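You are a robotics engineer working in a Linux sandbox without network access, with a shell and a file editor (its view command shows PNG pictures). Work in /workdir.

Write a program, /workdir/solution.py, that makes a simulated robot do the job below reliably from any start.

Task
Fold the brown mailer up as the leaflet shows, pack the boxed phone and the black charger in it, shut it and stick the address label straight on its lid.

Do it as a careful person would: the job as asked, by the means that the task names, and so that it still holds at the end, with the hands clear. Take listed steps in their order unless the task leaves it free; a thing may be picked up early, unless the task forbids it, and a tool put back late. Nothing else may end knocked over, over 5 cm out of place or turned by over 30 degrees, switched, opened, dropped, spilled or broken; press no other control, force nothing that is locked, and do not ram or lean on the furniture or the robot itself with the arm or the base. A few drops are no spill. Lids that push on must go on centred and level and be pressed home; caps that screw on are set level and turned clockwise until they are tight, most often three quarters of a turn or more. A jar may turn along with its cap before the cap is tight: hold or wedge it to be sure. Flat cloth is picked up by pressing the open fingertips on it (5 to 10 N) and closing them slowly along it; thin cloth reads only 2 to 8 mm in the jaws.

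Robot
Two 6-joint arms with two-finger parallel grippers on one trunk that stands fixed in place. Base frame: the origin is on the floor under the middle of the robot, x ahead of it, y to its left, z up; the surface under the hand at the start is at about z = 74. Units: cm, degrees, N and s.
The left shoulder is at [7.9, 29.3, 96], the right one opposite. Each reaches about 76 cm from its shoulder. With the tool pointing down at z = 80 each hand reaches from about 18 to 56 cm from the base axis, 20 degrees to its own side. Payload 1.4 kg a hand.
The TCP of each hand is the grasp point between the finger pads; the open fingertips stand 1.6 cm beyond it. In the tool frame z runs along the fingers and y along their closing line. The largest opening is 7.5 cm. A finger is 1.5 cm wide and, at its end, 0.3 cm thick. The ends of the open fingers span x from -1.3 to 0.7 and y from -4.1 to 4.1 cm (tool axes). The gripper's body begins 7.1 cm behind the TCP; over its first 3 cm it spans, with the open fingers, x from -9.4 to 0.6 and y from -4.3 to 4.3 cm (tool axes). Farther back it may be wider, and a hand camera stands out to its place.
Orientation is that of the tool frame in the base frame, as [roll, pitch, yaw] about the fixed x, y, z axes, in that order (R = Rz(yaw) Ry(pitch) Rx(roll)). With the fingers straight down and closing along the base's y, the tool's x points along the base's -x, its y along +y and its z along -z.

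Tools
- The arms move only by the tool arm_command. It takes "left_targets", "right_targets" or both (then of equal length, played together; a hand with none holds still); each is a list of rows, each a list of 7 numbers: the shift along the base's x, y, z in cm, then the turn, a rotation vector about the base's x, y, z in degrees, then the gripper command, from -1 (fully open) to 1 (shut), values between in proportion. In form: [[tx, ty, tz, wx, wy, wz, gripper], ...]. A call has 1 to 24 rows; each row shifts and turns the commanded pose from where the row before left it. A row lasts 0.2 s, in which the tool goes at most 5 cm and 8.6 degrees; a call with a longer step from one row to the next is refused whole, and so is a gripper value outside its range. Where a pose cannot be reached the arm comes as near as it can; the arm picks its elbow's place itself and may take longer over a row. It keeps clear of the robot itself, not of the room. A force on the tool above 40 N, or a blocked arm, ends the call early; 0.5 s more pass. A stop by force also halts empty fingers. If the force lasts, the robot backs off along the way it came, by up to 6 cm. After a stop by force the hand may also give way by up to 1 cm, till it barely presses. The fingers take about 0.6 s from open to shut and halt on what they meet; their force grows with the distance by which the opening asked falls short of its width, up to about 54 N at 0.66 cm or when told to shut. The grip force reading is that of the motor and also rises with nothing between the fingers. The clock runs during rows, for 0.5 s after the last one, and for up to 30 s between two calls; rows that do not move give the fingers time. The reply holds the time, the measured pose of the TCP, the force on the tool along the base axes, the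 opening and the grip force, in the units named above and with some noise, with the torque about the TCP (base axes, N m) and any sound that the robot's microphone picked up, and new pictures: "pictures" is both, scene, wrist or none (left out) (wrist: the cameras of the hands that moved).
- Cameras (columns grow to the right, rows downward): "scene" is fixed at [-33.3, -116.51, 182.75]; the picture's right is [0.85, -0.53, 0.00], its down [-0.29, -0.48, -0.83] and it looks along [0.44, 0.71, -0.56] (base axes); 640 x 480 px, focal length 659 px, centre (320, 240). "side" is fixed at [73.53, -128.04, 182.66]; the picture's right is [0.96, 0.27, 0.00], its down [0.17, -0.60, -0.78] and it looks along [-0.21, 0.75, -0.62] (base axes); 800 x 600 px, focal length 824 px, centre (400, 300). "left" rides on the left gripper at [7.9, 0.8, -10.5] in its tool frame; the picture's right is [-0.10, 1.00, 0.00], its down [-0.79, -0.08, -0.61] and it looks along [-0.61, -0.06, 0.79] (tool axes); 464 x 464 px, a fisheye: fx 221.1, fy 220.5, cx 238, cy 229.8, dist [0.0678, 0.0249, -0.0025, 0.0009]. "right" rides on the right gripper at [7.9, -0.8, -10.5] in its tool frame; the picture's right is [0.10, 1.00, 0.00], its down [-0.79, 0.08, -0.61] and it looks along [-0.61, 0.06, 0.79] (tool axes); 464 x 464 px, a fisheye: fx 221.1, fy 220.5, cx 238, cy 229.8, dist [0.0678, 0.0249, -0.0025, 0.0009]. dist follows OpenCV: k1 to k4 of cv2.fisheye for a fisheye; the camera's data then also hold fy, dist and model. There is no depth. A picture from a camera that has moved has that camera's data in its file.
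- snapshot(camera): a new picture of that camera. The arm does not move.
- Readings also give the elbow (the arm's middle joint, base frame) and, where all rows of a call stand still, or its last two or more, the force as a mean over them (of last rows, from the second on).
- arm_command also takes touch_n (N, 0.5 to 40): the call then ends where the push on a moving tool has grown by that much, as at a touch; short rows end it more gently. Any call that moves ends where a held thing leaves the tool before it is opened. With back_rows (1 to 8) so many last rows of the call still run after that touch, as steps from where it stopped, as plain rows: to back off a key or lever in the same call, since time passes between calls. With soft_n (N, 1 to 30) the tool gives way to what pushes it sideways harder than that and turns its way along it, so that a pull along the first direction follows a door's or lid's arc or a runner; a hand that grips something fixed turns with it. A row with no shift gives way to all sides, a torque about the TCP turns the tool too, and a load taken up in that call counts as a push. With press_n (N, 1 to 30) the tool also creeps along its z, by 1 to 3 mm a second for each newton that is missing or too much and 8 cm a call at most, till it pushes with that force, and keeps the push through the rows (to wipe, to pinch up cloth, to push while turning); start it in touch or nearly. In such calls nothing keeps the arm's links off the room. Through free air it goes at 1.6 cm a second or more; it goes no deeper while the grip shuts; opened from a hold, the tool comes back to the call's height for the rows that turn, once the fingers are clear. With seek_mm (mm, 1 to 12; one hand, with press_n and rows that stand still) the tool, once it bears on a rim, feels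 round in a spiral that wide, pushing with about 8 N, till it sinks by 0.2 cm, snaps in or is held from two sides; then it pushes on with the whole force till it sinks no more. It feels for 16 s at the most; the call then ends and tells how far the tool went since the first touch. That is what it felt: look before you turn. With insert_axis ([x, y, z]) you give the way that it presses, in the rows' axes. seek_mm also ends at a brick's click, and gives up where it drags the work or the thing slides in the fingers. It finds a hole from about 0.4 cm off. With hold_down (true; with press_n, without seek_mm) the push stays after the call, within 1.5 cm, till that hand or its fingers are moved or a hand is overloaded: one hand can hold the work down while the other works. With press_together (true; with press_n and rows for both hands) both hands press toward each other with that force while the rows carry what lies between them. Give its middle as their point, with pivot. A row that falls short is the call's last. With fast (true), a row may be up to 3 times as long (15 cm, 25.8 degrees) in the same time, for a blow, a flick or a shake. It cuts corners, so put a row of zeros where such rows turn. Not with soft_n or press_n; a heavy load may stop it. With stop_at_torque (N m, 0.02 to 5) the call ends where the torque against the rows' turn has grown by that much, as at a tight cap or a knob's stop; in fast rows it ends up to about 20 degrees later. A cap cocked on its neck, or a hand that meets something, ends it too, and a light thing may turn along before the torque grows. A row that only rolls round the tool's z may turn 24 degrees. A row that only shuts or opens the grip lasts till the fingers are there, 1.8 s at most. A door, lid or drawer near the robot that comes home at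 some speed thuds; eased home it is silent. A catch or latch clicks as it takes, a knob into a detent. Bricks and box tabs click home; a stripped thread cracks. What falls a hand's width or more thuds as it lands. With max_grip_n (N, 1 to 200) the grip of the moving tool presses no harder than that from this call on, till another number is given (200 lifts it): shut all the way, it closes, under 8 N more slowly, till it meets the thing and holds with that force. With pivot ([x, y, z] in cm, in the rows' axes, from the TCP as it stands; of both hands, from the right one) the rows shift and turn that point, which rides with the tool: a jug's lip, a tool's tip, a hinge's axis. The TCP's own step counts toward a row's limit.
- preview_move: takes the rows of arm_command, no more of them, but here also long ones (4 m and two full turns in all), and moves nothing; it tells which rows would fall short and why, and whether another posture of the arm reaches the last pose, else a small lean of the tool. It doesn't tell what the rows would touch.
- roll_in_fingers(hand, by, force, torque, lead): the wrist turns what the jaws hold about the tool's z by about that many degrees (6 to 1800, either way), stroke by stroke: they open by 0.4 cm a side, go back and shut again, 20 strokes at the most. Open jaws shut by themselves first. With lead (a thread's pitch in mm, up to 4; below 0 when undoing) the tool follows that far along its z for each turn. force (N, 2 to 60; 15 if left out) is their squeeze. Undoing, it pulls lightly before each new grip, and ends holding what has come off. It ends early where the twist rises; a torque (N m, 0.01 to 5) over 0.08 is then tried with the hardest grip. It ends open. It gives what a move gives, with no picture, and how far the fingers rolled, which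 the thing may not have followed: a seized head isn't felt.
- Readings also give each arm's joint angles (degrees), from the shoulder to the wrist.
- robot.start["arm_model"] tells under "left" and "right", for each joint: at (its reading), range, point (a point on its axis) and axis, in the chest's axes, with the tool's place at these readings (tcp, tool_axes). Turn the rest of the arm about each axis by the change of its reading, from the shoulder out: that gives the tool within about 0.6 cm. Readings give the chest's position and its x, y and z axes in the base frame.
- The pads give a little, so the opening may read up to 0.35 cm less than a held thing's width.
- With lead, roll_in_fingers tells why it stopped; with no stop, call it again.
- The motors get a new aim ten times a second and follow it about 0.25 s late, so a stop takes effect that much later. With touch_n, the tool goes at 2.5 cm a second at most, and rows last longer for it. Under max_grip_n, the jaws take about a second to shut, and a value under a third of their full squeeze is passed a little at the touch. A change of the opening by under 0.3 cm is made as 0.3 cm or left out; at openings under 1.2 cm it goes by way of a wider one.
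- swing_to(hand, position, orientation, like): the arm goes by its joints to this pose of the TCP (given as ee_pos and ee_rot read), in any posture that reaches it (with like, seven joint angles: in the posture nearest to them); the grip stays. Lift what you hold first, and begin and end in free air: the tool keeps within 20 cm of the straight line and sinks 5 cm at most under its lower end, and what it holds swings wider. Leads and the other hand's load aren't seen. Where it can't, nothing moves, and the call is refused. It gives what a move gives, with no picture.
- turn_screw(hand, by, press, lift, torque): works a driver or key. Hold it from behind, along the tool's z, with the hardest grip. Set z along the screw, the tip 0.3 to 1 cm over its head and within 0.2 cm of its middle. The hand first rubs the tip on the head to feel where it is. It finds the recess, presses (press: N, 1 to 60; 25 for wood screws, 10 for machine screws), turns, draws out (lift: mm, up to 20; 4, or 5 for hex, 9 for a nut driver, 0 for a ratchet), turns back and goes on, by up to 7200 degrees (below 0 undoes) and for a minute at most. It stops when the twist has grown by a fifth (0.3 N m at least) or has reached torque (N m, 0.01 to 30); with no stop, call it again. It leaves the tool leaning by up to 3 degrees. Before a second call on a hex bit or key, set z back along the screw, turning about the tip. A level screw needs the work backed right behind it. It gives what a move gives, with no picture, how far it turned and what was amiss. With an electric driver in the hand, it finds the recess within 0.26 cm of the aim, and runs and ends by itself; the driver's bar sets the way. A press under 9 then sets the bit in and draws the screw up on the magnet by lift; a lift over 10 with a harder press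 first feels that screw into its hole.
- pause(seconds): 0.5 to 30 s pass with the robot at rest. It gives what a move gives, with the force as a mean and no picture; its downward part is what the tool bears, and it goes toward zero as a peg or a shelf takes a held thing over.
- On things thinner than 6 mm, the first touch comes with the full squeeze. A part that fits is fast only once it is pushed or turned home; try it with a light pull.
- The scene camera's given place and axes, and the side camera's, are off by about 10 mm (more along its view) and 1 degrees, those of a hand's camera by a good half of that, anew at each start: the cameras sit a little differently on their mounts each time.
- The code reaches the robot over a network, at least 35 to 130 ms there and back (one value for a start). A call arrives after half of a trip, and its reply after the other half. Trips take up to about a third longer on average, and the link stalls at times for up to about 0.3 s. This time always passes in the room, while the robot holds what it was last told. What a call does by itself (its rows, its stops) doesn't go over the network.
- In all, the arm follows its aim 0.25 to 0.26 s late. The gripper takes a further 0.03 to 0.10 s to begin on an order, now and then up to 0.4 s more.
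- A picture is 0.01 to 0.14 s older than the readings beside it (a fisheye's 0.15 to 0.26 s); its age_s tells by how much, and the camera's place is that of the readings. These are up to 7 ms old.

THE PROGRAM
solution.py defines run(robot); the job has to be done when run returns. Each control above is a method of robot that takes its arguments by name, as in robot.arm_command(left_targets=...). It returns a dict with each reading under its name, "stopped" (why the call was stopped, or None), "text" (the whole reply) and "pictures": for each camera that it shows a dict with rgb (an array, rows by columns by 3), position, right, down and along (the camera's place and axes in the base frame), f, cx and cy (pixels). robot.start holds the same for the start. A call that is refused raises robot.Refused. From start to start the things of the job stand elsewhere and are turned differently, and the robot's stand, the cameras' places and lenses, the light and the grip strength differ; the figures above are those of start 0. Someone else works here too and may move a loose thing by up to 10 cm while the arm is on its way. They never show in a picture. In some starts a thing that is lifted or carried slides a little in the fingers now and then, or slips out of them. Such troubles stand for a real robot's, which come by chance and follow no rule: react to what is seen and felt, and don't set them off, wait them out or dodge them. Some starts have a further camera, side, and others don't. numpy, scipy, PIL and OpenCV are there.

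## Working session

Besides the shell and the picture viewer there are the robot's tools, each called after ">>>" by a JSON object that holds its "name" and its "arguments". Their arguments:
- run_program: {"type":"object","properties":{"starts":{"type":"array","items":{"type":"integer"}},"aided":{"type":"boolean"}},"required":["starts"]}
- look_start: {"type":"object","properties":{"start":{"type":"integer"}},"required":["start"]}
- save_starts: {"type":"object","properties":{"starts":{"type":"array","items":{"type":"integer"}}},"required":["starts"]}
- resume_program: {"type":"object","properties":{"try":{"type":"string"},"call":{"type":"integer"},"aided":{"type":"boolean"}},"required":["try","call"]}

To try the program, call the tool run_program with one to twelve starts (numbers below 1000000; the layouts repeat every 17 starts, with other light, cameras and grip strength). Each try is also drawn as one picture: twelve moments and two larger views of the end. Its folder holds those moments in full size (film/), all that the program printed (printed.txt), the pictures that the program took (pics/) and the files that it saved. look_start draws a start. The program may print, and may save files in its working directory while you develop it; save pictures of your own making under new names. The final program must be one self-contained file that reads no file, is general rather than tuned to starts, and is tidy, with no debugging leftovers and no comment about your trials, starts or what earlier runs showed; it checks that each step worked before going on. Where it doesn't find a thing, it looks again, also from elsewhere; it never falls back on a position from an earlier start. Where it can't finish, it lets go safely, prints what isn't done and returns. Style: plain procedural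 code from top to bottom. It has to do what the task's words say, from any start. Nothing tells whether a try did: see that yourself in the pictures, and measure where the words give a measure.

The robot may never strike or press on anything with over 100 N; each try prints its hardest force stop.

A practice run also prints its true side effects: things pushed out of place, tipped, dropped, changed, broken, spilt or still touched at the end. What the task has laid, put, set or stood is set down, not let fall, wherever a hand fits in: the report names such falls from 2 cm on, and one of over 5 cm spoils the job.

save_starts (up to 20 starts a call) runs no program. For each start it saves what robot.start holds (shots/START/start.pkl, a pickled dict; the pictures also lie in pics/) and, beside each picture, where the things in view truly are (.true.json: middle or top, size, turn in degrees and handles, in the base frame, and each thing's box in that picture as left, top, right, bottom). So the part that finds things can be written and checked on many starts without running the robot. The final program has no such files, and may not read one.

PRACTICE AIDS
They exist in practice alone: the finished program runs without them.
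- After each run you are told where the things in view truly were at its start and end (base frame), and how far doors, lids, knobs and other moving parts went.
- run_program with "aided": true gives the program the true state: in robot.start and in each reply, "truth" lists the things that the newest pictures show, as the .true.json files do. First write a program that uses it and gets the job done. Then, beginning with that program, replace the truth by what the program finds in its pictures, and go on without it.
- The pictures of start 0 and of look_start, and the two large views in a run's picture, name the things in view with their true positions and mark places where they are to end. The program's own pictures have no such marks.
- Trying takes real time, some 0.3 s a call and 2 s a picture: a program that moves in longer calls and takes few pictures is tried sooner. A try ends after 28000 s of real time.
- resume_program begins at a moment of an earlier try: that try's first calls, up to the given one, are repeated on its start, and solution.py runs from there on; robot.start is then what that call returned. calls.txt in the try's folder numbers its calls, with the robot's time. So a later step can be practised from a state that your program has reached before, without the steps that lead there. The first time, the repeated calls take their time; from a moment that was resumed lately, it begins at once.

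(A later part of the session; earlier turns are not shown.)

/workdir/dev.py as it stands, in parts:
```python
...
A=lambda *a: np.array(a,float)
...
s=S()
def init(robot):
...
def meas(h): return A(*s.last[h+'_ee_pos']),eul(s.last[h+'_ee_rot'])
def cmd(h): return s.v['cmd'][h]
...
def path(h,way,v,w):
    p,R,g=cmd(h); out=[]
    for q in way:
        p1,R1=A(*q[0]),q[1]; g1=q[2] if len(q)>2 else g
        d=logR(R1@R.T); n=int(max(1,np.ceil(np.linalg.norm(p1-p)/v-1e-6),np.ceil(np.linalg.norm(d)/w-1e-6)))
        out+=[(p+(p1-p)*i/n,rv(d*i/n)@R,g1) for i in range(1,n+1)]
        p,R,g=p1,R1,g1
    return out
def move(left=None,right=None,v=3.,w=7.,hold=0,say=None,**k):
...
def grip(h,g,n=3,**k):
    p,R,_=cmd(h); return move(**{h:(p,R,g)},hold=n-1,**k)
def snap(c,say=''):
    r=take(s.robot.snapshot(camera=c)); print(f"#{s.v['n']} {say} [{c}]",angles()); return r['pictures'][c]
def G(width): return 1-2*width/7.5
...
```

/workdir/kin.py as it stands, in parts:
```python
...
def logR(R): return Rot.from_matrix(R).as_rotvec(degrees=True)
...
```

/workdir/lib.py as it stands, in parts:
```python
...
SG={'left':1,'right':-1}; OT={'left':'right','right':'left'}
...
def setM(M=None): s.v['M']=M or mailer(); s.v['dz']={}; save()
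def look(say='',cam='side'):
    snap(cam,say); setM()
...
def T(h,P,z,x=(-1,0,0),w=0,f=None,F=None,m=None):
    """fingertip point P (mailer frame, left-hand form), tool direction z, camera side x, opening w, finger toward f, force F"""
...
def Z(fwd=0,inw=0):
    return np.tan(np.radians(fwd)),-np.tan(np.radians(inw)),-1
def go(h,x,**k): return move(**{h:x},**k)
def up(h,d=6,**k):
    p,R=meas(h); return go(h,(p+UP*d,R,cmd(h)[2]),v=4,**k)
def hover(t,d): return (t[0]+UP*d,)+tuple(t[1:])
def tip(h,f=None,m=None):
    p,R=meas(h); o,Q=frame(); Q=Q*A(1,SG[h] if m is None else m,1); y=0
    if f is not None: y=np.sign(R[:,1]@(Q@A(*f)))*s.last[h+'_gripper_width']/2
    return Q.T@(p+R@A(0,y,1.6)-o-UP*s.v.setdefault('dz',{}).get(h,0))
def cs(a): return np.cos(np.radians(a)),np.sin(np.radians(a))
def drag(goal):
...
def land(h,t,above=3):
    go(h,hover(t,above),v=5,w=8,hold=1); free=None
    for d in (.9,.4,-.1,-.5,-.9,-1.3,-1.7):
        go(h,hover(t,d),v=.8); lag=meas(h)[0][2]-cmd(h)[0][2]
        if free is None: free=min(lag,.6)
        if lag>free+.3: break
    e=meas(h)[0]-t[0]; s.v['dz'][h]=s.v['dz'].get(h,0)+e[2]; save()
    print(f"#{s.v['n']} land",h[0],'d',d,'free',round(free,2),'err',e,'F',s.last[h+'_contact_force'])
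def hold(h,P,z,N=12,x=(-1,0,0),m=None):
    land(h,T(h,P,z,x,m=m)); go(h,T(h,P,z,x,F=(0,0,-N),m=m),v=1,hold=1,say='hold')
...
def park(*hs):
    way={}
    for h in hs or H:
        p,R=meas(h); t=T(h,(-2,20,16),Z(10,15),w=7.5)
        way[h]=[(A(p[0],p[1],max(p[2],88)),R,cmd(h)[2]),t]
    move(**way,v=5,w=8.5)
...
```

View /workdir/tmp/a.png

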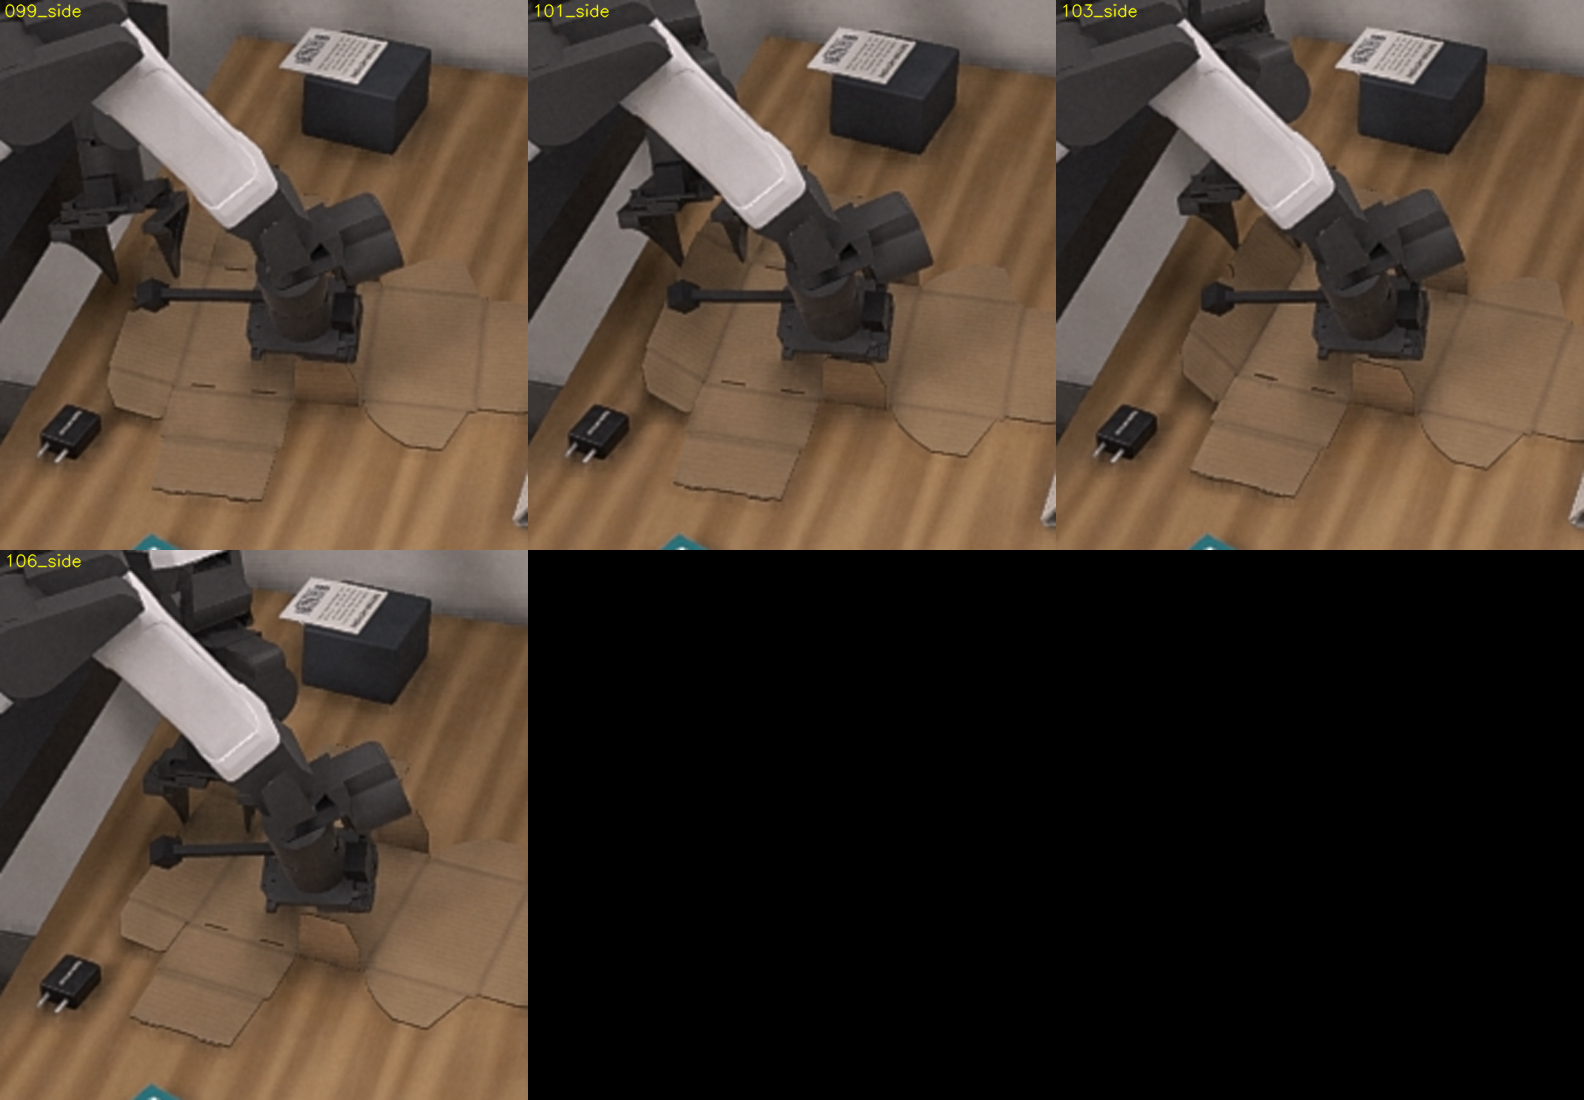

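```bash
cd /workdir; cat >> lib.py <<'E'
def track(h,way,gain=.7,cap=3.,say=None,v=1.2,**k):
    """way: list of dicts for T; one call each, with the lag fed back"""
    dp=np.zeros(3); dw=np.zeros(3)
    for a in way:
        p,R,g=T(h,**a); go(h,(p+dp,rv(dw)@R,g),v=v,**k)
        p0,R0,_=T(h,**{**a,'F':None}); pm,Rm=meas(h)
        if say: print(f"#{s.v['n']} {say}",A(*a['P']),'tip',tip(h,a.get('f')),'dp',dp.round(1),'F',A(*s.last[h+'_contact_force']).round(0),'other',tip(OT[h],m=SG[h]),s.last.get('sound',''))
        dp+=gain*(p0-pm); dw+=gain*logR(R0@Rm.T)
        dp*=min(1,cap/np.linalg.norm(dp)); dw*=min(1,3*cap/np.linalg.norm(dw))
E
cat > steps.py <<'E'
from lib import *
def lift_edge(h,u,v0,L,fw,amax=50,F=8):
    """friction-lift the edge of a flat panel hinged at v0, length L"""
    E=lambda r,z,a,F=None:T(h,(u,v0+r,z),Z(fw,a),w=5,f=O,F=F)
    land(h,E(L+1.4,0,15)); go(h,E(L+1.4,0,15,(0,0,-4)),v=1,hold=1)
    go(h,[E(L,0,15,(0,-2,-4)),E(L,0,15,(0,-F,-3))],v=1,hold=1); print('edge',tip(h,O))
    way=[]
    for a in np.linspace(0,amax,5)[1:]:
        c,n=cs(a); way.append(E(L*c,L*n+.7,15-a*.4,(0,-F*c,-F*n*.7)))
    go(h,way,v=5,w=8.5)
    go(h,[E(L+2,L,20),E(L+1.2,1,20)],v=3)
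def front_start(h):
    hold(OT[h],(-2.5,.5,.3),Z(5,30),N=15)
    lift_edge(h,-8.6,9.53,5.07,-12); snap('side','rest')
    E=lambda r,z,a,F=None,w=5,fw=-12:T(h,(-8.6,9.53+r,z),Z(fw,a),w=w,f=O,F=F)
    way=[E(6.3,0,20,(0,0,-3)),E(4,0,20,(0,-3,-2)),E(3.3,1.0,20,(0,-2,0))]
    for a,r in ((40,3.3),(60,2.8),(75,2.4)):
        c,n=cs(a); way.append(E(r*c+.15,r*n+.15,20-a*.07,(0,-1.5*n,1.5*c),fw=-12+a*.16))
    go(h,way,v=1.5,hold=1)
    c,n=cs(75)
    def W(a,w=0,f=None):
        Q=Ry(a); P=A(-5.42,0,.15)+Q@A(-3.6,9.53+2.2*c,2.2*n)
        return T(h,P,Q@A(*Z(0,15)),x=Q@A(-1,0,0),w=w,f=f)
    go(h,[W(0,w,O) for w in (4,3,2,1)],hold=1,max_grip_n=25); go(h,W(0),hold=4)
    go(h,[W(a) for a in (10,20,30,40)],hold=1); snap('side')
    grip(h,G(4),n=3,max_grip_n=200); up(h,7); snap('side','released')
def front_push(h,v=3.5):
    E=lambda u,z,F=None,fw=12:dict(P=(u,v,z+.3),z=Z(fw,28),x=O,w=6,f=FR,F=F)
    p,R=meas(h); go(h,[(p+A(0,3,3),R,G(6)),hover(T(h,**E(-13.8,.4)),9),T(h,**E(-13.8,.4,fw=18))],v=4,w=8,hold=1)
    track(h,[E(-12.6,.2,fw=18),E(-11.5,.3,(1,0,0),18),E(-10.7,1.3,(2,0,1),18),E(-9.5,2.6,(3,0,1),16),E(-8,3.6,(3,0,1)),E(-6.5,4.2,(4,0,0)),E(-5,4.4,(4,0,0))],say='push'); snap('side')
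    go(h,[T(h,**E(-8,5)),T(h,**E(-12,5))],v=2); snap('side','rest')
def front_flat(h,v=3.5):
    g=OT[h]; up(g,3); s.v['dz'][g]=0; hold(g,(2.4,.5,.3),Z(5,30),N=15)
    E=lambda u,z,F=None,fw=12:dict(P=(u,v,z+.3),z=Z(fw,28),x=O,w=6,f=FR,F=F)
    go(h,T(h,**E(-12,2.5)),v=2)
    track(h,[E(-10,2.5),E(-8,3.6,(3,0,0)),E(-6,4.4,(4,0,0)),E(-4.2,4.4,(4,0,-1)),E(-2.6,3.6,(3,0,-3)),E(-1.4,2.2,(2,0,-5)),E(-1,.7,(0,0,-7)),E(-1,.6,(0,0,-9))],say='flat'); snap('side')
    go(h,[T(h,**E(*a)) for a in ((-1,.9),(-2,3),(-4,5),(-7.5,6),(-9,10))],v=2); snap('side','released')
    up(g,9); park(); look('end')
E
cat > solution.py <<'E'
import sys; sys.path.insert(0,'/workdir')
from steps import *
def run(robot):
    init(robot)
    drag(A(36,4,74)); drag(A(36,4,74)); park()
    front_start('left'); front_push('left'); front_flat('left')
E
```

```text
(no output)
```

>>> {"name": "run_program", "arguments": {"starts": [0], "aided": true}}

```text
start 0: the program ran to its end; ended at 93 s after 78 calls; force stops 0; side effects: none; picture: runs/030_start0/film.png
truly, at the start (base frame, cm): brown mailer middle [36.8, 4.6, 74.1], turned -67.0 degrees; boxed phone middle [41.8, -31.6, 74.8], turned -22.0 degrees; brown mailer inside top [37.1, 4.8, 74.3], turned -67.0 degrees; black charger middle [25.6, -16.5, 75.0], turned -101.0 degrees; address label middle [35.1, 44.9, 81.5], turned -98.0 degrees; brown mailer left outer wall middle [31.7, 16.7, 74.1], turned to -0.0 degrees (shut 90.0, open 0.0); brown mailer right front ear middle [33.5, -9.6, 74.1], turned to -0.0 degrees (shut 90.0, open 0.0); brown mailer left back ear middle [40.0, 18.9, 74.1], turned to 0.0 degrees (shut 90.0, open 0.0); brown mailer left wall top middle [30.3, 20.0, 74.1], turned to 0.0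 degrees (shut 90.0, open 0.0); brown mailer left inner wall middle [29.0, 23.3, 74.1], turned to 0.0 degrees (shut 90.0, open 0.0); brown mailer left front ear middle [24.3, 12.3, 74.1], turned to -0.0 degrees (shut 90.0, open 0.0); brown mailer back wall middle [44.8, 8.0, 74.1], turned to -0.0 degrees (shut 90.0, open 0.0); brown mailer right outer wall middle [41.8, -7.4, 74.1], turned to -0.0 degrees (shut 90.0, open 0.0); brown mailer right wall top middle [43.2, -10.8, 74.1], turned to 0.0 degrees (shut 90.0, open 0.0); brown mailer left lid wing middle [48.3, 21.5, 74.1], turned to 0.0 degrees (shut 90.0, open 0.0); brown mailer right inner wall middle [44.6, -14.0, 74.1], turned to 0.0 degrees (shut 90.0, open 0.0)
truly, at the end (base frame, cm): brown mailer middle [37.1, 3.8, 74.2], turned -89.0 degrees; boxed phone middle [41.8, -31.6, 74.8], turned -22.0 degrees; brown mailer inside top [37.5, 3.8, 74.3], turned -89.0 degrees; black charger middle [25.6, -16.5, 75.0], turned -101.0 degrees; address label middle [35.1, 44.9, 81.5], turned -98.0 degrees; brown mailer left front ear middle [30.7, 15.0, 77.5], turned to 40.2 degrees (shut 90.0, open 0.0); brown mailer right inner wall middle [37.5, -16.4, 74.2], turned to -0.1 degrees (shut 90.0, open 0.0); brown mailer right wall top middle [37.5, -12.9, 74.2], turned to -0.0 degrees (shut 90.0, open 0.0); brown mailer right front ear middle [30.0, -8.2, 76.5], turned to 0.1 degrees (shut 90.0, open 0.0); brown mailer left inner wall middle [36.8, 24.0, 74.2], turned to -0.0 degrees (shut 90.0, open 0.0); brown mailer left wall top middle [36.8, 20.5, 74.2], turned to 0.1 degrees (shut 90.0, open 0.0); brown mailer right outer wall middle [37.4, -9.3, 74.2], turned to 0.1 degrees (shut 90.0, open 0.0); brown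 mailer left outer wall middle [36.9, 16.9, 74.2], turned to 0.0 degrees (shut 90.0, open 0.0); brown mailer right back ear middle [45.9, -7.9, 74.2], turned to 0.0 degrees (shut 90.0, open 0.0); brown mailer left back ear middle [45.4, 15.8, 74.2], turned to 0.2 degrees (shut 90.0, open 0.0); label feeder middle [38.7, 44.4, 77.7], turned -98.0 degrees
truly, parts that move: brown mailer left outer wall turns from 90 (shut) to 0 (open) degrees: -0 at the start, -0 to 0.1 on the way, 0 at the end; brown mailer right front ear turns from 90 (shut) to 0 (open) degrees: -0 at the start, -0 to 0.1 on the way, 0.1 at the end; brown mailer left back ear turns from 90 (shut) to 0 (open) degrees: 0 at the start, 0 to 0.2 on the way, 0.2 at the end; brown mailer left wall top turns from 90 (shut) to 0 (open) degrees: 0 at the start, 0 to 0.4 on the way, 0.1 at the end; brown mailer left inner wall turns from 90 (shut) to 0 (open) degrees: 0 at the start, 0 to 0 on the way, -0 at the end; brown mailer left front ear turns from 90 (shut) to 0 (open) degrees: -0 at the start, -0 to 78.5 on the way, 40.2 at the end; brown mailer back wall turns from 90 (shut) to 0 (open) degrees: -0 at the start, -0 to 0.1 on the way, 0 at the end; brown mailer right outer wall turns from 90 (shut) to 0 (open) degrees: -0 at the start, -0 to 0.8 on the way, 0.1 at the end
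=0
#43 released [side] M=(36.7, 4.1, 74.1, -86.0, 0) bw=0 fw=17 lbe=0 lfe=40 liw=0 low=0 lwt=0 rbe=0 rfe=0 row=0 rwt=0
#45 push [-12.6   3.5   0.5] tip [-12.83   3.77   0.49] dp [0. 0. 0.] F [-1.  1.  1.] other [-2.36 -0.57 -0.02] 
#46 push [-11.5   3.5   0.6] tip [-11.22   3.32   0.83] dp [ 0.2 -0.2  0. ] F [-2.  1.  1.] other [-2.36 -0.57 -0.02] 
#47 push [-10.7   3.5   1.6] tip [-11.03   3.33   1.25] dp [-0.  -0.1 -0.2] F [-5.  1. -0.] other [-2.36 -0.57 -0.02] 
#48 push [-9.5  3.5  2.9] tip [-10.37   3.37   2.52] dp [0.1 0.1 0.1] F [-5. -2. -4.] other [-2.33 -0.56 -0.02] 
#49 push [-8.   3.5  3.9] tip [-8.9   3.64  3.94] dp [0.7 0.2 0.4] F [-8.  1.  0.] other [-2.1  -0.51  0.  ] 
#50 push [-6.5  3.5  4.5] tip [-6.27  3.56  4.86] dp [1.2 0.2 0.4] F [-6.  1.  2.] other [-2.08 -0.5   0.  ] 
#51 push [-5.   3.5  4.7] tip [-4.46  3.49  4.78] dp [1.1 0.1 0.2] F [-6.  0.  2.] other [-2.08 -0.5   0.  ] 
#52  [side] M=(37.0, 4.2, 74.1, -87.0, 0) bw=0 fw=94 lbe=0 lfe=40 liw=0 low=0 lwt=0 rbe=0 rfe=0 row=1 rwt=0
#54 rest [side] M=(37.0, 4.2, 74.1, -87.0, 0) bw=0 fw=46 lbe=0 lfe=40 low=0 lwt=0 rbe=0 rfe=0 riw=0 row=1 rwt=0
#62 land r d -1.3 free 0.6 err [ 0.21  0.28 -0.11] F [-1.0, -0.5, 3.6]
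#63 hold r lag [2.7  4.19 6.14] [12. -4.  0.] F [-1. -2. 17.] w 0.0 
#65 flat [-10.    3.5   2.8] tip [-10.11   3.56   2.91] dp [0. 0. 0.] F [-1.  1.  1.] other [ 2.41 -0.3  -0.07] 
#66 flat [-8.   3.5  3.9] tip [-7.32  3.43  4.2 ] dp [ 0.1 -0.  -0.1] F [-2. -0.  1.] other [ 2.41 -0.3  -0.07] 
#67 flat [-6.   3.5  4.7] tip [-5.87  3.42  4.65] dp [-0.4 -0.  -0.4] F [-4. -1.  1.] other [ 2.41 -0.29 -0.07] 
#68 flat [-4.2  3.5  4.7] tip [-4.74  3.41  4.74] dp [-0.5  0.  -0.3] F [-6.  2.  0.] other [ 2.41 -0.29 -0.08] 
#69 flat [-2.6  3.5  3.9] tip [-4.71  3.6   3.49] dp [-0.2  0.1 -0.3] F [-6. -1.  3.] other [ 2.41 -0.28 -0.08] 
#70 flat [-1.4  3.5  2.5] tip [-4.65  4.4   1.19] dp [1.2 0.1 0.1] F [-8.  0.  4.] other [ 2.55 -0.28 -0.09] 
#71 flat [-1.   3.5  1. ] tip [-4.4   4.67 -0.12] dp [ 2.8 -0.2  1. ] F [-6. -1.  8.] other [ 2.7  -0.31 -0.09] 
#72 flat [-1.   3.5  0.9] tip [-4.42  4.68 -0.13] dp [ 2.8 -0.4  1.1] F [-6.  1. 16.] other [ 2.72 -0.3  -0.1 ] 
#73  [side] M=(37.4, 4.2, 74.1, -89.0, 0) bw=0 fw=81 l=0 lbe=0 lfe=40 low=0 lwt=0 rbe=0 rfe=0 row=1 rwt=0
#75 released [side] M=(37.5, 4.2, 74.1, -89.0, 0) bw=0 fw=50 l=0 lbe=0 lfe=40 low=0 rbe=0 rfe=0 rlw=0 row=1 rwt=0
#78 end [side] M=(37.1, 3.8, 74.2, -89.0, 0) lbe=0 lfe=40 liw=0 low=0 lwt=0 rbe=0 rfe=0 riw=0 row=0 rwt=0
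```

```bash
cd /workdir; echo 030 > resume_from
cat >> steps.py <<'E'
def arc(h,pose,angle,a1,F=2.,step=14,Fmax=14,n=24,say='arc'):
    """push a panel round its crease; pose(a,F) gives the command, angle() the measured progress"""
    a=angle()
    for i in range(n):
        go(h,pose(min(a+step,a1),F,a),v=1.2); b=angle()
        print(f"#{s.v['n']} {say} a {b:.0f} F {F:.1f}",tip(h,s.v.get('f')),A(*s.last[h+'_contact_force']).round(0),tip(OT[h],m=SG[h]),s.last.get('sound',''))
        if b>a1-4: break
        F=float(np.clip(F+(step-(b-a))*.2,1,Fmax)); a=b
    return F
def front_flat(h,v=3.5):
    g=OT[h]; up(g,3); s.v['dz'][g]=0; hold(g,(3.2,.5,.3),Z(5,30),N=13); s.v['f']=FR
    E=lambda u,z,F=None,fw=12:T(h,(u,v,z+.3),Z(fw,28),x=O,w=6,f=FR,F=F)
    def pose(a,F,a0):
        c,n=cs(a); c0,n0=cs(a0); return E(-5.42-4.9*c,.15+4.9*n,(F*n0,0,F*c0),fw=12-max(a-90,0)*.1)
    def angle():
        t=tip(h,FR); return np.degrees(np.arctan2(t[2]-.45,-5.42-t[0]))
    go(h,[E(-12,2.5),E(-10,2.5),E(-8.5,3.6,(2,0,0))],v=2)
    arc(h,pose,angle,135); snap('side'); arc(h,pose,angle,170,F=7,n=8)
    go(h,E(-.6,.6,(0,0,-11),4),v=1,hold=1); snap('side','flat')
    go(h,[E(*a) for a in ((-1,.9),(-2,3),(-4,5),(-7.5,6),(-9,10))],v=2); snap('side','released')
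    up(g,9); park(); look('end')
E
cat > solution.py <<'E'
import sys; sys.path.insert(0,'/workdir')
from steps import *
def run(robot):
    init(robot)
    front_flat('left')
E
```

```text
(no output)
```

>>> {"name": "resume_program", "arguments": {"try": "030_start0", "call": 54, "aided": true}}

```text
start 0: the program ran to its end; ended at 100 s after 30 calls; force stops 0; side effects: none; picture: runs/031_start0/film.png
truly, at the start (base frame, cm): brown mailer middle [36.8, 4.6, 74.1], turned -67.0 degrees; boxed phone middle [41.8, -31.6, 74.8], turned -22.0 degrees; brown mailer inside top [37.1, 4.8, 74.3], turned -67.0 degrees; black charger middle [25.6, -16.5, 75.0], turned -101.0 degrees; address label middle [35.1, 44.9, 81.5], turned -98.0 degrees; brown mailer left outer wall middle [31.7, 16.7, 74.1], turned to -0.0 degrees (shut 90.0, open 0.0); brown mailer right front ear middle [33.5, -9.6, 74.1], turned to -0.0 degrees (shut 90.0, open 0.0); brown mailer left back ear middle [40.0, 18.9, 74.1], turned to 0.0 degrees (shut 90.0, open 0.0); brown mailer left wall top middle [30.3, 20.0, 74.1], turned to 0.0 degrees (shut 90.0, open 0.0); brown mailer left inner wall middle [29.0, 23.3, 74.1], turned to 0.0 degrees (shut 90.0, open 0.0); brown mailer left front ear middle [24.3, 12.3, 74.1], turned to -0.0 degrees (shut 90.0, open 0.0); brown mailer back wall middle [44.8, 8.0, 74.1], turned to -0.0 degrees (shut 90.0, open 0.0); brown mailer right outer wall middle [41.8, -7.4, 74.1], turned to -0.0 degrees (shut 90.0, open 0.0); brown mailer right wall top middle [43.2, -10.8, 74.1], turned to 0.0 degrees (shut 90.0, open 0.0); brown mailer left lid wing middle [48.3, 21.5, 74.1], turned to 0.0 degrees (shut 90.0, open 0.0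); brown mailer right inner wall middle [44.6, -14.0, 74.1], turned to 0.0 degrees (shut 90.0, open 0.0)
truly, at the end (base frame, cm): brown mailer middle [38.1, 4.0, 74.2], turned -94.0 degrees; boxed phone middle [41.8, -31.6, 74.8], turned -22.0 degrees; brown mailer inside top [38.5, 4.0, 74.3], turned -94.0 degrees; black charger middle [25.6, -16.5, 75.0], turned -101.0 degrees; address label middle [35.1, 44.9, 81.5], turned -98.0 degrees; brown mailer left front ear middle [32.9, 15.8, 77.6], turned to 39.8 degrees (shut 90.0, open 0.0); brown mailer right inner wall middle [36.6, -16.1, 74.2], turned to -0.0 degrees (shut 90.0, open 0.0); brown mailer right wall top middle [36.9, -12.6, 74.2], turned to -0.0 degrees (shut 90.0, open 0.0); brown mailer right front ear middle [30.0, -7.3, 76.7], turned to 0.1 degrees (shut 90.0, open 0.0); brown mailer left inner wall middle [39.5, 24.2, 74.2], turned to 0.2 degrees (shut 90.0, open 0.0); brown mailer right outer wall middle [37.1, -9.0, 74.2], turned to 0.0 degrees (shut 90.0, open 0.0); brown mailer left wall top middle [39.3, 20.7, 74.2], turned to 0.5 degrees (shut 90.0, open 0.0); brown mailer left outer wall middle [39.0, 17.1, 74.2], turned to 0.1 degrees (shut 90.0, open 0.0); brown mailer right back ear middle [45.7, -8.4, 74.2], turned to 0.1 degrees (shut 90.0, open 0.0); brown mailer left back ear middle [47.4, 15.3, 74.2], turned to 0.0 degrees (shut 90.0, open 0.0); brown mailer front wall middle [30.8, 4.6, 76.7], turned to 53.7 degrees (shut 90.0, open 0.0)
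truly, parts that move: brown mailer left outer wall turns from 90 (shut) to 0 (open) degrees: -0 at the start, -0 to 0.1 on the way, 0.1 at the end; brown mailer right front ear turns from 90 (shut) to 0 (open) degrees: -0 at the start, -0 to 0.1 on the way, 0.1 at the end; brown mailer left back ear turns from 90 (shut) to 0 (open) degrees: 0 at the start, 0 to 0.1 on the way, 0 at the end; brown mailer left wall top turns from 90 (shut) to 0 (open) degrees: 0 at the start, 0 to 0.5 on the way, 0.5 at the end; brown mailer left inner wall turns from 90 (shut) to 0 (open) degrees: 0 at the start, 0 to 0.2 on the way, 0.2 at the end; brown mailer left front ear turns from 90 (shut) to 0 (open) degrees: -0 at the start, -0 to 78.5 on the way, 39.8 at the end; brown mailer back wall turns from 90 (shut) to 0 (open) degrees: -0 at the start, -0 to 0.1 on the way, -0 at the end; brown mailer right outer wall turns from 90 (shut) to 0 (open) degrees: -0 at the start, -0 to 0.8 on the way, 0 at the end
resumed 66.4 66.3
#60 land r d -0.9 free 0.45 err [ 0.2   0.16 -0.1 ] F [-0.6, -0.3, 2.8]
#61 hold r lag [2.37 3.61 5.42] [10. -3.  0.] F [-3. -3. 15.] w 0.0 
#63 arc a 63 F 2.0 [-7.56  3.45  4.57] [-4.  1. -2.] [ 3.21 -0.33 -0.03] 
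#64 arc a 76 F 2.1 [-6.56  3.5   5.14] [-3.  1. -1.] [ 3.21 -0.33 -0.03] 
#65 arc a 85 F 2.2 [-5.88  3.55  5.35] [-3. -0.  0.] [ 3.22 -0.33 -0.03] 
#66 arc a 97 F 3.3 [-4.79  3.54  5.45] [-4. -2.  1.] [ 3.22 -0.33 -0.04] 
#67 arc a 101 F 3.6 [-4.5   3.53  5.39] [-8.  3.  5.] [ 3.22 -0.32 -0.04] 
#68 arc a 102 F 5.7 [-4.43  3.5   5.08] [-6.  0.  5.] [ 3.23 -0.32 -0.04] 
#69 arc a 120 F 8.2 [-2.95  4.06  4.75] [-8.  1.  2.] [ 4.15 -0.36 -0.01] 
#70 arc a 125 F 7.5 [-3.02  3.99  3.9 ] [-8.  2.  5.] [ 4.17 -0.36 -0.02] 
#71 arc a 127 F 9.3 [-2.99  4.03  3.67] [-9. -0.  2.] [ 4.17 -0.35 -0.02] 
#72 arc a 129 F 11.6 [-2.95  4.1   3.49] [-8. -0.  6.] [ 4.2  -0.35 -0.02] 
#73 arc a 139 F 14.0 [-2.44  4.34  3.06] [-10.  -0.   7.] [ 4.47 -0.39 -0.01] 
#74  [side] M=(38.6, 4.5, 74.1, -94.0, 0) bw=0 fw=94 l=0 lbe=0 lfe=40 low=0 lwt=0 rbe=0 rfe=0 row=0 rwt=0
#75 arc a 149 F 7.0 [-2.69  4.37  2.11] [-6.  0.  4.] [ 4.47 -0.39 -0.01] 
#76 arc a 170 F 7.8 [-2.91  4.62  0.91] [-6.  1.  4.] [ 4.47 -0.39 -0.01] 
#78 flat [side] M=(38.6, 4.5, 74.1, -94.0, 0) bw=0 fw=88 l=0 lbe=0 lfe=40 low=0 lwt=0 rbe=0 rfe=0 row=0 rwt=0
#80 released [side] M=(38.6, 4.5, 74.1, -94.0, 0) bw=0 fw=54 l=0 lbe=0 lfe=40 low=0 rbe=0 rfe=0 rlw=0 row=0 rwt=0
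#83 end [side] M=(38.1, 4.0, 74.2, -94.0, 0) fw=54 lbe=0 lfe=40 liw=0 low=0 lwt=0 rbe=0 rfe=0 riw=0 row=0 rwt=0
```

```bash
cd /workdir; echo 014 > resume_from
cat >> steps.py <<'E'
def backpose(h,a,lean,F=None,w=0,hh=3.4,l=2.6,inw=0):
    c,n=cs(a); return T(h,(5.42+hh*c-l*n,9.53,.15+hh*n+l*c),Z(lean,inw),w=w,F=F)
def back_set(h,l0=-20,l1=46):
    go(h,hover(backpose(h,0,l0,w=4),6),v=5,w=8); go(h,backpose(h,0,l0,w=4),hold=1)
    grip(h,1,n=5,max_grip_n=30,say='grip')
    go(h,[backpose(h,a,l0+a,(0,0,-3)) for a in np.linspace(0,l1-l0,9)],hold=2,say='up'); snap('side')
    a=(l1-l0)*.35; go(h,[backpose(h,b,l0+b,(0,0,-1)) for b in np.linspace(l1-l0,a,5)],hold=1)
    grip(h,G(4),n=3,max_grip_n=200); up(h,8); look('released')
def front_chord(h,v=3.5):
    g=OT[h]; hold(g,(8,-.5,.3),Z(8,24),N=13); snap('side','tipped')
    E=lambda u,z,F=None,fw=15:dict(P=(u,v,z+.3),z=Z(fw,28),x=O,w=6,f=FR,F=F)
    go(h,[hover(T(h,**E(-13.8,1)),12),T(h,**E(-13.8,1))],v=4,w=8,hold=1)
    for a in (E(-11.5,1),E(-10.7,2.5),E(-9.6,5),E(-8.5,4.6,(3,0,-1),8),E(-7,3.8,(3,0,-2),0),E(-5.5,3.5,(4,0,-2),0)):
        go(h,T(h,**a),v=1); print(tip(h,FR),s.last[h+'_contact_force']); snap('side')
    go(h,[T(h,**E(-8,5)),T(h,**E(-12,7))],v=2); snap('side','rest')
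E
cat > solution.py <<'E'
import sys; sys.path.insert(0,'/workdir')
from steps import *
def run(robot):
    init(robot); park()
    back_set('right'); front_chord('left')
E
```

```text
(no output)
```

>>> {"name": "resume_program", "arguments": {"try": "014_start0", "call": 36, "aided": true}}

```text
start 0: the program crashed; ended at 54 s after 2 calls; force stops 0; side effects: none; picture: runs/032_start0/film.png
truly, at the start (base frame, cm): brown mailer middle [36.8, 4.6, 74.1], turned -67.0 degrees; boxed phone middle [41.8, -31.6, 74.8], turned -22.0 degrees; brown mailer inside top [37.1, 4.8, 74.3], turned -67.0 degrees; black charger middle [25.6, -16.5, 75.0], turned -101.0 degrees; address label middle [35.1, 44.9, 81.5], turned -98.0 degrees; brown mailer left outer wall middle [31.7, 16.7, 74.1], turned to -0.0 degrees (shut 90.0, open 0.0); brown mailer right front ear middle [33.5, -9.6, 74.1], turned to -0.0 degrees (shut 90.0, open 0.0); brown mailer left back ear middle [40.0, 18.9, 74.1], turned to 0.0 degrees (shut 90.0, open 0.0); brown mailer left wall top middle [30.3, 20.0, 74.1], turned to 0.0 degrees (shut 90.0, open 0.0); brown mailer left inner wall middle [29.0, 23.3, 74.1], turned to 0.0 degrees (shut 90.0, open 0.0); brown mailer left front ear middle [24.3, 12.3, 74.1], turned to -0.0 degrees (shut 90.0, open 0.0); brown mailer back wall middle [44.8, 8.0, 74.1], turned to -0.0 degrees (shut 90.0, open 0.0); brown mailer right outer wall middle [41.8, -7.4, 74.1], turned to -0.0 degrees (shut 90.0, open 0.0); brown mailer right wall top middle [43.2, -10.8, 74.1], turned to 0.0 degrees (shut 90.0, open 0.0); brown mailer left lid wing middle [48.3, 21.5, 74.1], turned to 0.0 degrees (shut 90.0, open 0.0); brown mailer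 right inner wall middle [44.6, -14.0, 74.1], turned to 0.0 degrees (shut 90.0, open 0.0)
truly, at the end (base frame, cm): brown mailer middle [36.8, 4.1, 74.2], turned -83.0 degrees; boxed phone middle [41.8, -31.6, 74.8], turned -22.0 degrees; brown mailer inside top [37.2, 4.1, 74.3], turned -83.0 degrees; black charger middle [25.6, -16.5, 75.0], turned -101.0 degrees; address label middle [35.1, 44.9, 81.5], turned -98.0 degrees; brown mailer right back ear middle [46.3, -4.3, 76.5], turned to 91.9 degrees (shut 90.0, open 0.0); brown mailer right outer wall middle [38.3, -9.0, 74.2], turned to 0.0 degrees (shut 90.0, open 0.0); brown mailer right wall top middle [38.7, -12.5, 74.2], turned to 0.4 degrees (shut 90.0, open 0.0); brown mailer right inner wall middle [39.1, -16.0, 74.2], turned to -0.0 degrees (shut 90.0, open 0.0); brown mailer right lid wing middle [55.1, -5.0, 74.2], turned to 0.1 degrees (shut 90.0, open 0.0); brown mailer left inner wall middle [34.5, 24.1, 74.2], turned to -0.0 degrees (shut 90.0, open 0.0); brown mailer left wall top middle [34.9, 20.6, 74.2], turned to 0.4 degrees (shut 90.0, open 0.0); brown mailer back wall middle [45.4, 5.0, 74.2], turned to 0.0 degrees (shut 90.0, open 0.0); brown mailer left outer wall middle [35.3, 17.1, 74.2], turned to 0.0 degrees (shut 90.0, open 0.0); brown mailer right front ear middle [29.7, -8.7, 74.2], turned to 0.0 degrees (shut 90.0, open 0.0); brown mailer left front ear middle [27.0, 14.9, 74.2], turned to 0.1 degrees (shut 90.0, open 0.0)
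truly, parts that move: brown mailer left outer wall turns from 90 (shut) to 0 (open) degrees: -0 at the start, -0 to -0 on the way, 0 at the end; brown mailer right front ear turns from 90 (shut) to 0 (open) degrees: -0 at the start, -0 to -0 on the way, 0 at the end; brown mailer left back ear turns from 90 (shut) to 0 (open) degrees: 0 at the start, 0 to 91.3 on the way, 91.3 at the end; brown mailer left wall top turns from 90 (shut) to 0 (open) degrees: 0 at the start, 0 to 0.4 on the way, 0.4 at the end; brown mailer left inner wall turns from 90 (shut) to 0 (open) degrees: 0 at the start, 0 to 0 on the way, -0 at the end; brown mailer left front ear turns from 90 (shut) to 0 (open) degrees: -0 at the start, -0 to 0.1 on the way, 0.1 at the end; brown mailer back wall turns from 90 (shut) to 0 (open) degrees: -0 at the start, -0 to -0 on the way, 0 at the end; brown mailer right outer wall turns from 90 (shut) to 0 (open) degrees: -0 at the start, -0 to -0 on the way, 0 at the end
resumed 50.9 50.8
!! unreachable right [8.82 9.53 2.75] 4.3 [28. 79. 27. 79. 83. 20.]
ODD right hand out of reach, row 4 (row 4: joint 4 at its end (1 is at the shoulder); short by 2.5 cm and 5.0 degrees)
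Traceback (most recent call last):
  File "solution.py", line 5, in run
    back_set('right'); front_chord('left')
    ~~~~~~~~^^^^^^^^^
  File "/workdir/steps.py", line 63, in back_set
    go(h,hover(backpose(h,0,l0,w=4),6),v=5,w=8); go(h,backpose(h,0,l0,w=4),hold=1)
    ~~^^^^^^^^^^^^^^^^^^^^^^^^^^^^^^^^^^^^^^^^^
  File "/workdir/lib.py", line 25, in go
    def go(h,x,**k): return move(**{h:x},**k)
                            ~~~~^^^^^^^^^^^^^
  File "/workdir/dev.py", line 66, in move
    if any('out of reach' in x for x in odd): raise RuntimeError('short')
                                              ^^^^^^^^^^^^^^^^^^^^^^^^^^^
RuntimeError: short
```

```bash
cd /workdir; cp solution.py tmp/s032.py; cat > solution.py <<'E'
import sys; sys.path.insert(0,'/workdir')
from lib import *
import io,contextlib
def ask(**a):
    r=s.robot.preview_move(**a); m=re.findall(r'row (\d+): ([^;]*);',r['text']); return (int(m[0][0]),m[0][1]) if m else None
def rows(h,way):
    p,R,g=cmd(h); out=[]
    for p1,R1,g1 in way: out.append([*map(float,p1-p),*map(float,logR(R1@R.T)),float(g1)]); p,R=p1,R1
    return out
def run(robot):
    init(robot); setM((A(0,0,74),np.eye(3)))
    move(**{h:T(h,(38,24,12),Z(0,0)) for h in H},v=5,w=8)
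    rng=np.random.default_rng(0); data=[]
    def rnd(h,x,y):
        for _ in range(99):
            a=np.radians(rng.choice([0,0,90,90,rng.uniform(-40,120)])); o=io.StringIO()
            P=A(x,y,rng.uniform(0,9)); k=dict(z=Z(rng.uniform(-15,40),rng.uniform(-15,45)),x=(-np.cos(a),np.sin(a),0),w=rng.choice([0,0,4,7.5]))
            with contextlib.redirect_stdout(o): t=T(h,P,**k); T(h,P*A(1,0,1),**k)
            if not o.getvalue(): return t
    for i in range(420):
        x=rng.uniform(30,42); tl=rnd('left',x+rng.uniform(-6,6),20); tr=rnd('right',x+rng.uniform(-6,6),20)
        ds=np.r_[0,np.arange(7,24.1,.75)]
        W={h:[(t[0]-A(0,SG[h]*d,0),t[1],t[2]) for d in ds] for h,t in zip(H,(tl,tr))}
        r=ask(**{h+'_targets':rows(h,W[h]) for h in H})
        data.append((W,r))
    pickle.dump(data,open('hh.pkl','wb'))
    import collections; print(collections.Counter(r and r[1] for _,r in data))
E
```

```text
(no output)
```

>>> {"name": "run_program", "arguments": {"starts": [0], "aided": true}}

```text
start 0: the program ran to its end; ended at 41 s after 421 calls; force stops 0; side effects: none; picture: runs/033_start0/film.png
truly, at the start (base frame, cm): brown mailer middle [36.8, 4.6, 74.1], turned -67.0 degrees; boxed phone middle [41.8, -31.6, 74.8], turned -22.0 degrees; brown mailer inside top [37.1, 4.8, 74.3], turned -67.0 degrees; black charger middle [25.6, -16.5, 75.0], turned -101.0 degrees; address label middle [35.1, 44.9, 81.5], turned -98.0 degrees; brown mailer left outer wall middle [31.7, 16.7, 74.1], turned to -0.0 degrees (shut 90.0, open 0.0); brown mailer right front ear middle [33.5, -9.6, 74.1], turned to -0.0 degrees (shut 90.0, open 0.0); brown mailer left back ear middle [40.0, 18.9, 74.1], turned to 0.0 degrees (shut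 90.0, open 0.0); brown mailer left wall top middle [30.3, 20.0, 74.1], turned to 0.0 degrees (shut 90.0, open 0.0); brown mailer left inner wall middle [29.0, 23.3, 74.1], turned to 0.0 degrees (shut 90.0, open 0.0); brown mailer left front ear middle [24.3, 12.3, 74.1], turned to -0.0 degrees (shut 90.0, open 0.0); brown mailer back wall middle [44.8, 8.0, 74.1], turned to -0.0 degrees (shut 90.0, open 0.0); brown mailer right outer wall middle [41.8, -7.4, 74.1], turned to -0.0 degrees (shut 90.0, open 0.0); brown mailer right wall top middle [43.2, -10.8, 74.1], turned to 0.0 degrees (shut 90.0, open 0.0); brown mailer left lid wing middle [48.3, 21.5, 74.1], turned to 0.0 degrees (shut 90.0, open 0.0); brown mailer right inner wall middle [44.6, -14.0, 74.1], turned to 0.0 degrees (shut 90.0, open 0.0)
truly, at the end (base frame, cm): brown mailer middle [36.8, 4.6, 74.1], turned -67.0 degrees; boxed phone middle [41.8, -31.6, 74.8], turned -22.0 degrees; brown mailer inside top [37.1, 4.8, 74.3], turned -67.0 degrees; black charger middle [25.6, -16.5, 75.0], turned -101.0 degrees; address label middle [35.1, 44.9, 81.5], turned -98.0 degrees; brown mailer left back ear middle [40.0, 18.9, 74.1], turned to 0.0 degrees (shut 90.0, open 0.0); brown mailer left wall top middle [30.3, 20.0, 74.1], turned to 0.0 degrees (shut 90.0, open 0.0); brown mailer left inner wall middle [29.0, 23.3, 74.1], turned to 0.0 degrees (shut 90.0, open 0.0); brown mailer left outer wall middle [31.7, 16.7, 74.1], turned to -0.0 degrees (shut 90.0, open 0.0); brown mailer left lid wing middle [48.3, 21.5, 74.1], turned to 0.0 degrees (shut 90.0, open 0.0); brown mailer right inner wall middle [44.6, -14.0, 74.1], turned to 0.0 degrees (shut 90.0, open 0.0); brown mailer right wall top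 middle [43.2, -10.8, 74.1], turned to 0.0 degrees (shut 90.0, open 0.0); brown mailer right front ear middle [33.5, -9.6, 74.1], turned to -0.0 degrees (shut 90.0, open 0.0); brown mailer right outer wall middle [41.8, -7.4, 74.1], turned to -0.0 degrees (shut 90.0, open 0.0); brown mailer back wall middle [44.8, 8.0, 74.1], turned to -0.0 degrees (shut 90.0, open 0.0); brown mailer left front ear middle [24.3, 12.3, 74.1], turned to -0.0 degrees (shut 90.0, open 0.0)
truly, parts that move: brown mailer left outer wall turns from 90 (shut) to 0 (open) degrees: -0 at the start, -0 to -0 on the way, -0 at the end; brown mailer right front ear turns from 90 (shut) to 0 (open) degrees: -0 at the start, -0 to -0 on the way, -0 at the end; brown mailer left back ear turns from 90 (shut) to 0 (open) degrees: 0 at the start, 0 to 0 on the way, 0 at the end; brown mailer left wall top turns from 90 (shut) to 0 (open) degrees: 0 at the start, 0 to 0 on the way, 0 at the end; brown mailer left inner wall turns from 90 (shut) to 0 (open) degrees: 0 at the start, 0 to 0 on the way, 0 at the end; brown mailer left front ear turns from 90 (shut) to 0 (open) degrees: -0 at the start, -0 to -0 on the way, -0 at the end; brown mailer back wall turns from 90 (shut) to 0 (open) degrees: -0 at the start, -0 to -0 on the way, -0 at the end; brown mailer right outer wall turns from 90 (shut) to 0 (open) degrees: -0 at the start, -0 to -0 on the way, -0 at the end
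Counter({None: 234, 'the arm would meet the other arm': 168, 'joint 4 at its end (1 is at the shoulder)': 12, "the arm would meet the robot's body": 6})
```

```bash
cd /workdir; cat > tmp/fit_hh.py <<'E'
import sys; sys.path.insert(0,'/workdir')
import pickle,numpy as np
from scipy.optimize import least_squares
D=pickle.load(open('/workdir/runs/033_start0/hh.pkl','rb'))
S=[]
for W,r in D:
    if r is None: S.append((W['left'][-1],W['right'][-1],0))
    elif 'other' in r[1] and r[0]>2:
        a,b=[(W[h][r[0]-1][0]/2+W[h][r[0]-2][0]/2,)+W[h][0][1:] for h in W]; S.append((a,b,1))
y=np.array([s[2] for s in S])
P=[np.array([s[i][0] for s in S]) for i in (0,1)]; R=[np.array([s[i][1] for s in S]) for i in (0,1)]; Wd=[np.array([(1-s[i][2])*3.75/2 for s in S]) for i in (0,1)]
# x,y,z,r ; first three ride on the fingers
x0=np.array([[0,.3,1,.7],[-1,.7,-2,1.3],[-3,1,-5,2],[7.9,0,-10.5,2.5],[-7.5,2.5,-8.5,2],[-1,2.5,-8.5,2],[-3,0,-13,3.5],[-3,0,-18,3.5],[-8,0,-12,2.5],[3,0,-13,1.5],[-3,0,-23,3.5],[-8,0,-22,3.5]],float)
def pts(x,i):
    c=np.vstack([x[:,:3],x[:,:3]*[1,-1,1]]); c=np.repeat(c[None],len(y),0); n=len(x)
    c[:,:3,1]+=Wd[i][:,None]; c[:,n:n+3,1]-=Wd[i][:,None]
    return P[i][:,None]+np.einsum('nij,nkj->nki',R[i],c)
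def clear(x):
    r=np.r_[x[:,3],x[:,3]]
    d=np.linalg.norm(pts(x,0)[:,:,None]-pts(x,1)[:,None],axis=-1)-r[:,None]-r[None]
    return d.min((1,2))
def res(v):
    x=v.reshape(-1,4); c=clear(x); return np.r_[np.where(y==1,c,np.minimum(c,0)),(x-x0).ravel()*.12]
f=least_squares(res,x0.ravel(),loss='soft_l1',f_scale=.5,max_nfev=60)
x=f.x.reshape(-1,4); c=clear(x); print(x.round(1).tolist()); print(np.percentile(c[y==1],[2,10,50,90,98]).round(2),(c[y==0]<-.5).sum())
E
python tmp/fit_hh.py
```

```text
[[0.7, 2.2, 4.1, 1.1], [-6.7, -2.9, 1.9, 1.3], [-4.1, 8.3, -4.0, 1.2], [4.6, 2.3, -7.5, 0.5], [-13.0, 10.2, 0.5, 1.6], [0.5, 6.7, -8.8, 0.8], [-3.4, 1.0, -13.1, 0.4], [-3.4, -0.0, -18.3, 0.5], [-13.7, -2.1, -13.0, 0.9], [0.7, 5.4, -16.3, 0.9], [-3.1, -1.1, -22.5, 0.2], [-11.1, -5.8, -24.6, 1.3]]
[-1.51 -0.7   0.11  1.08  1.68] 12
```

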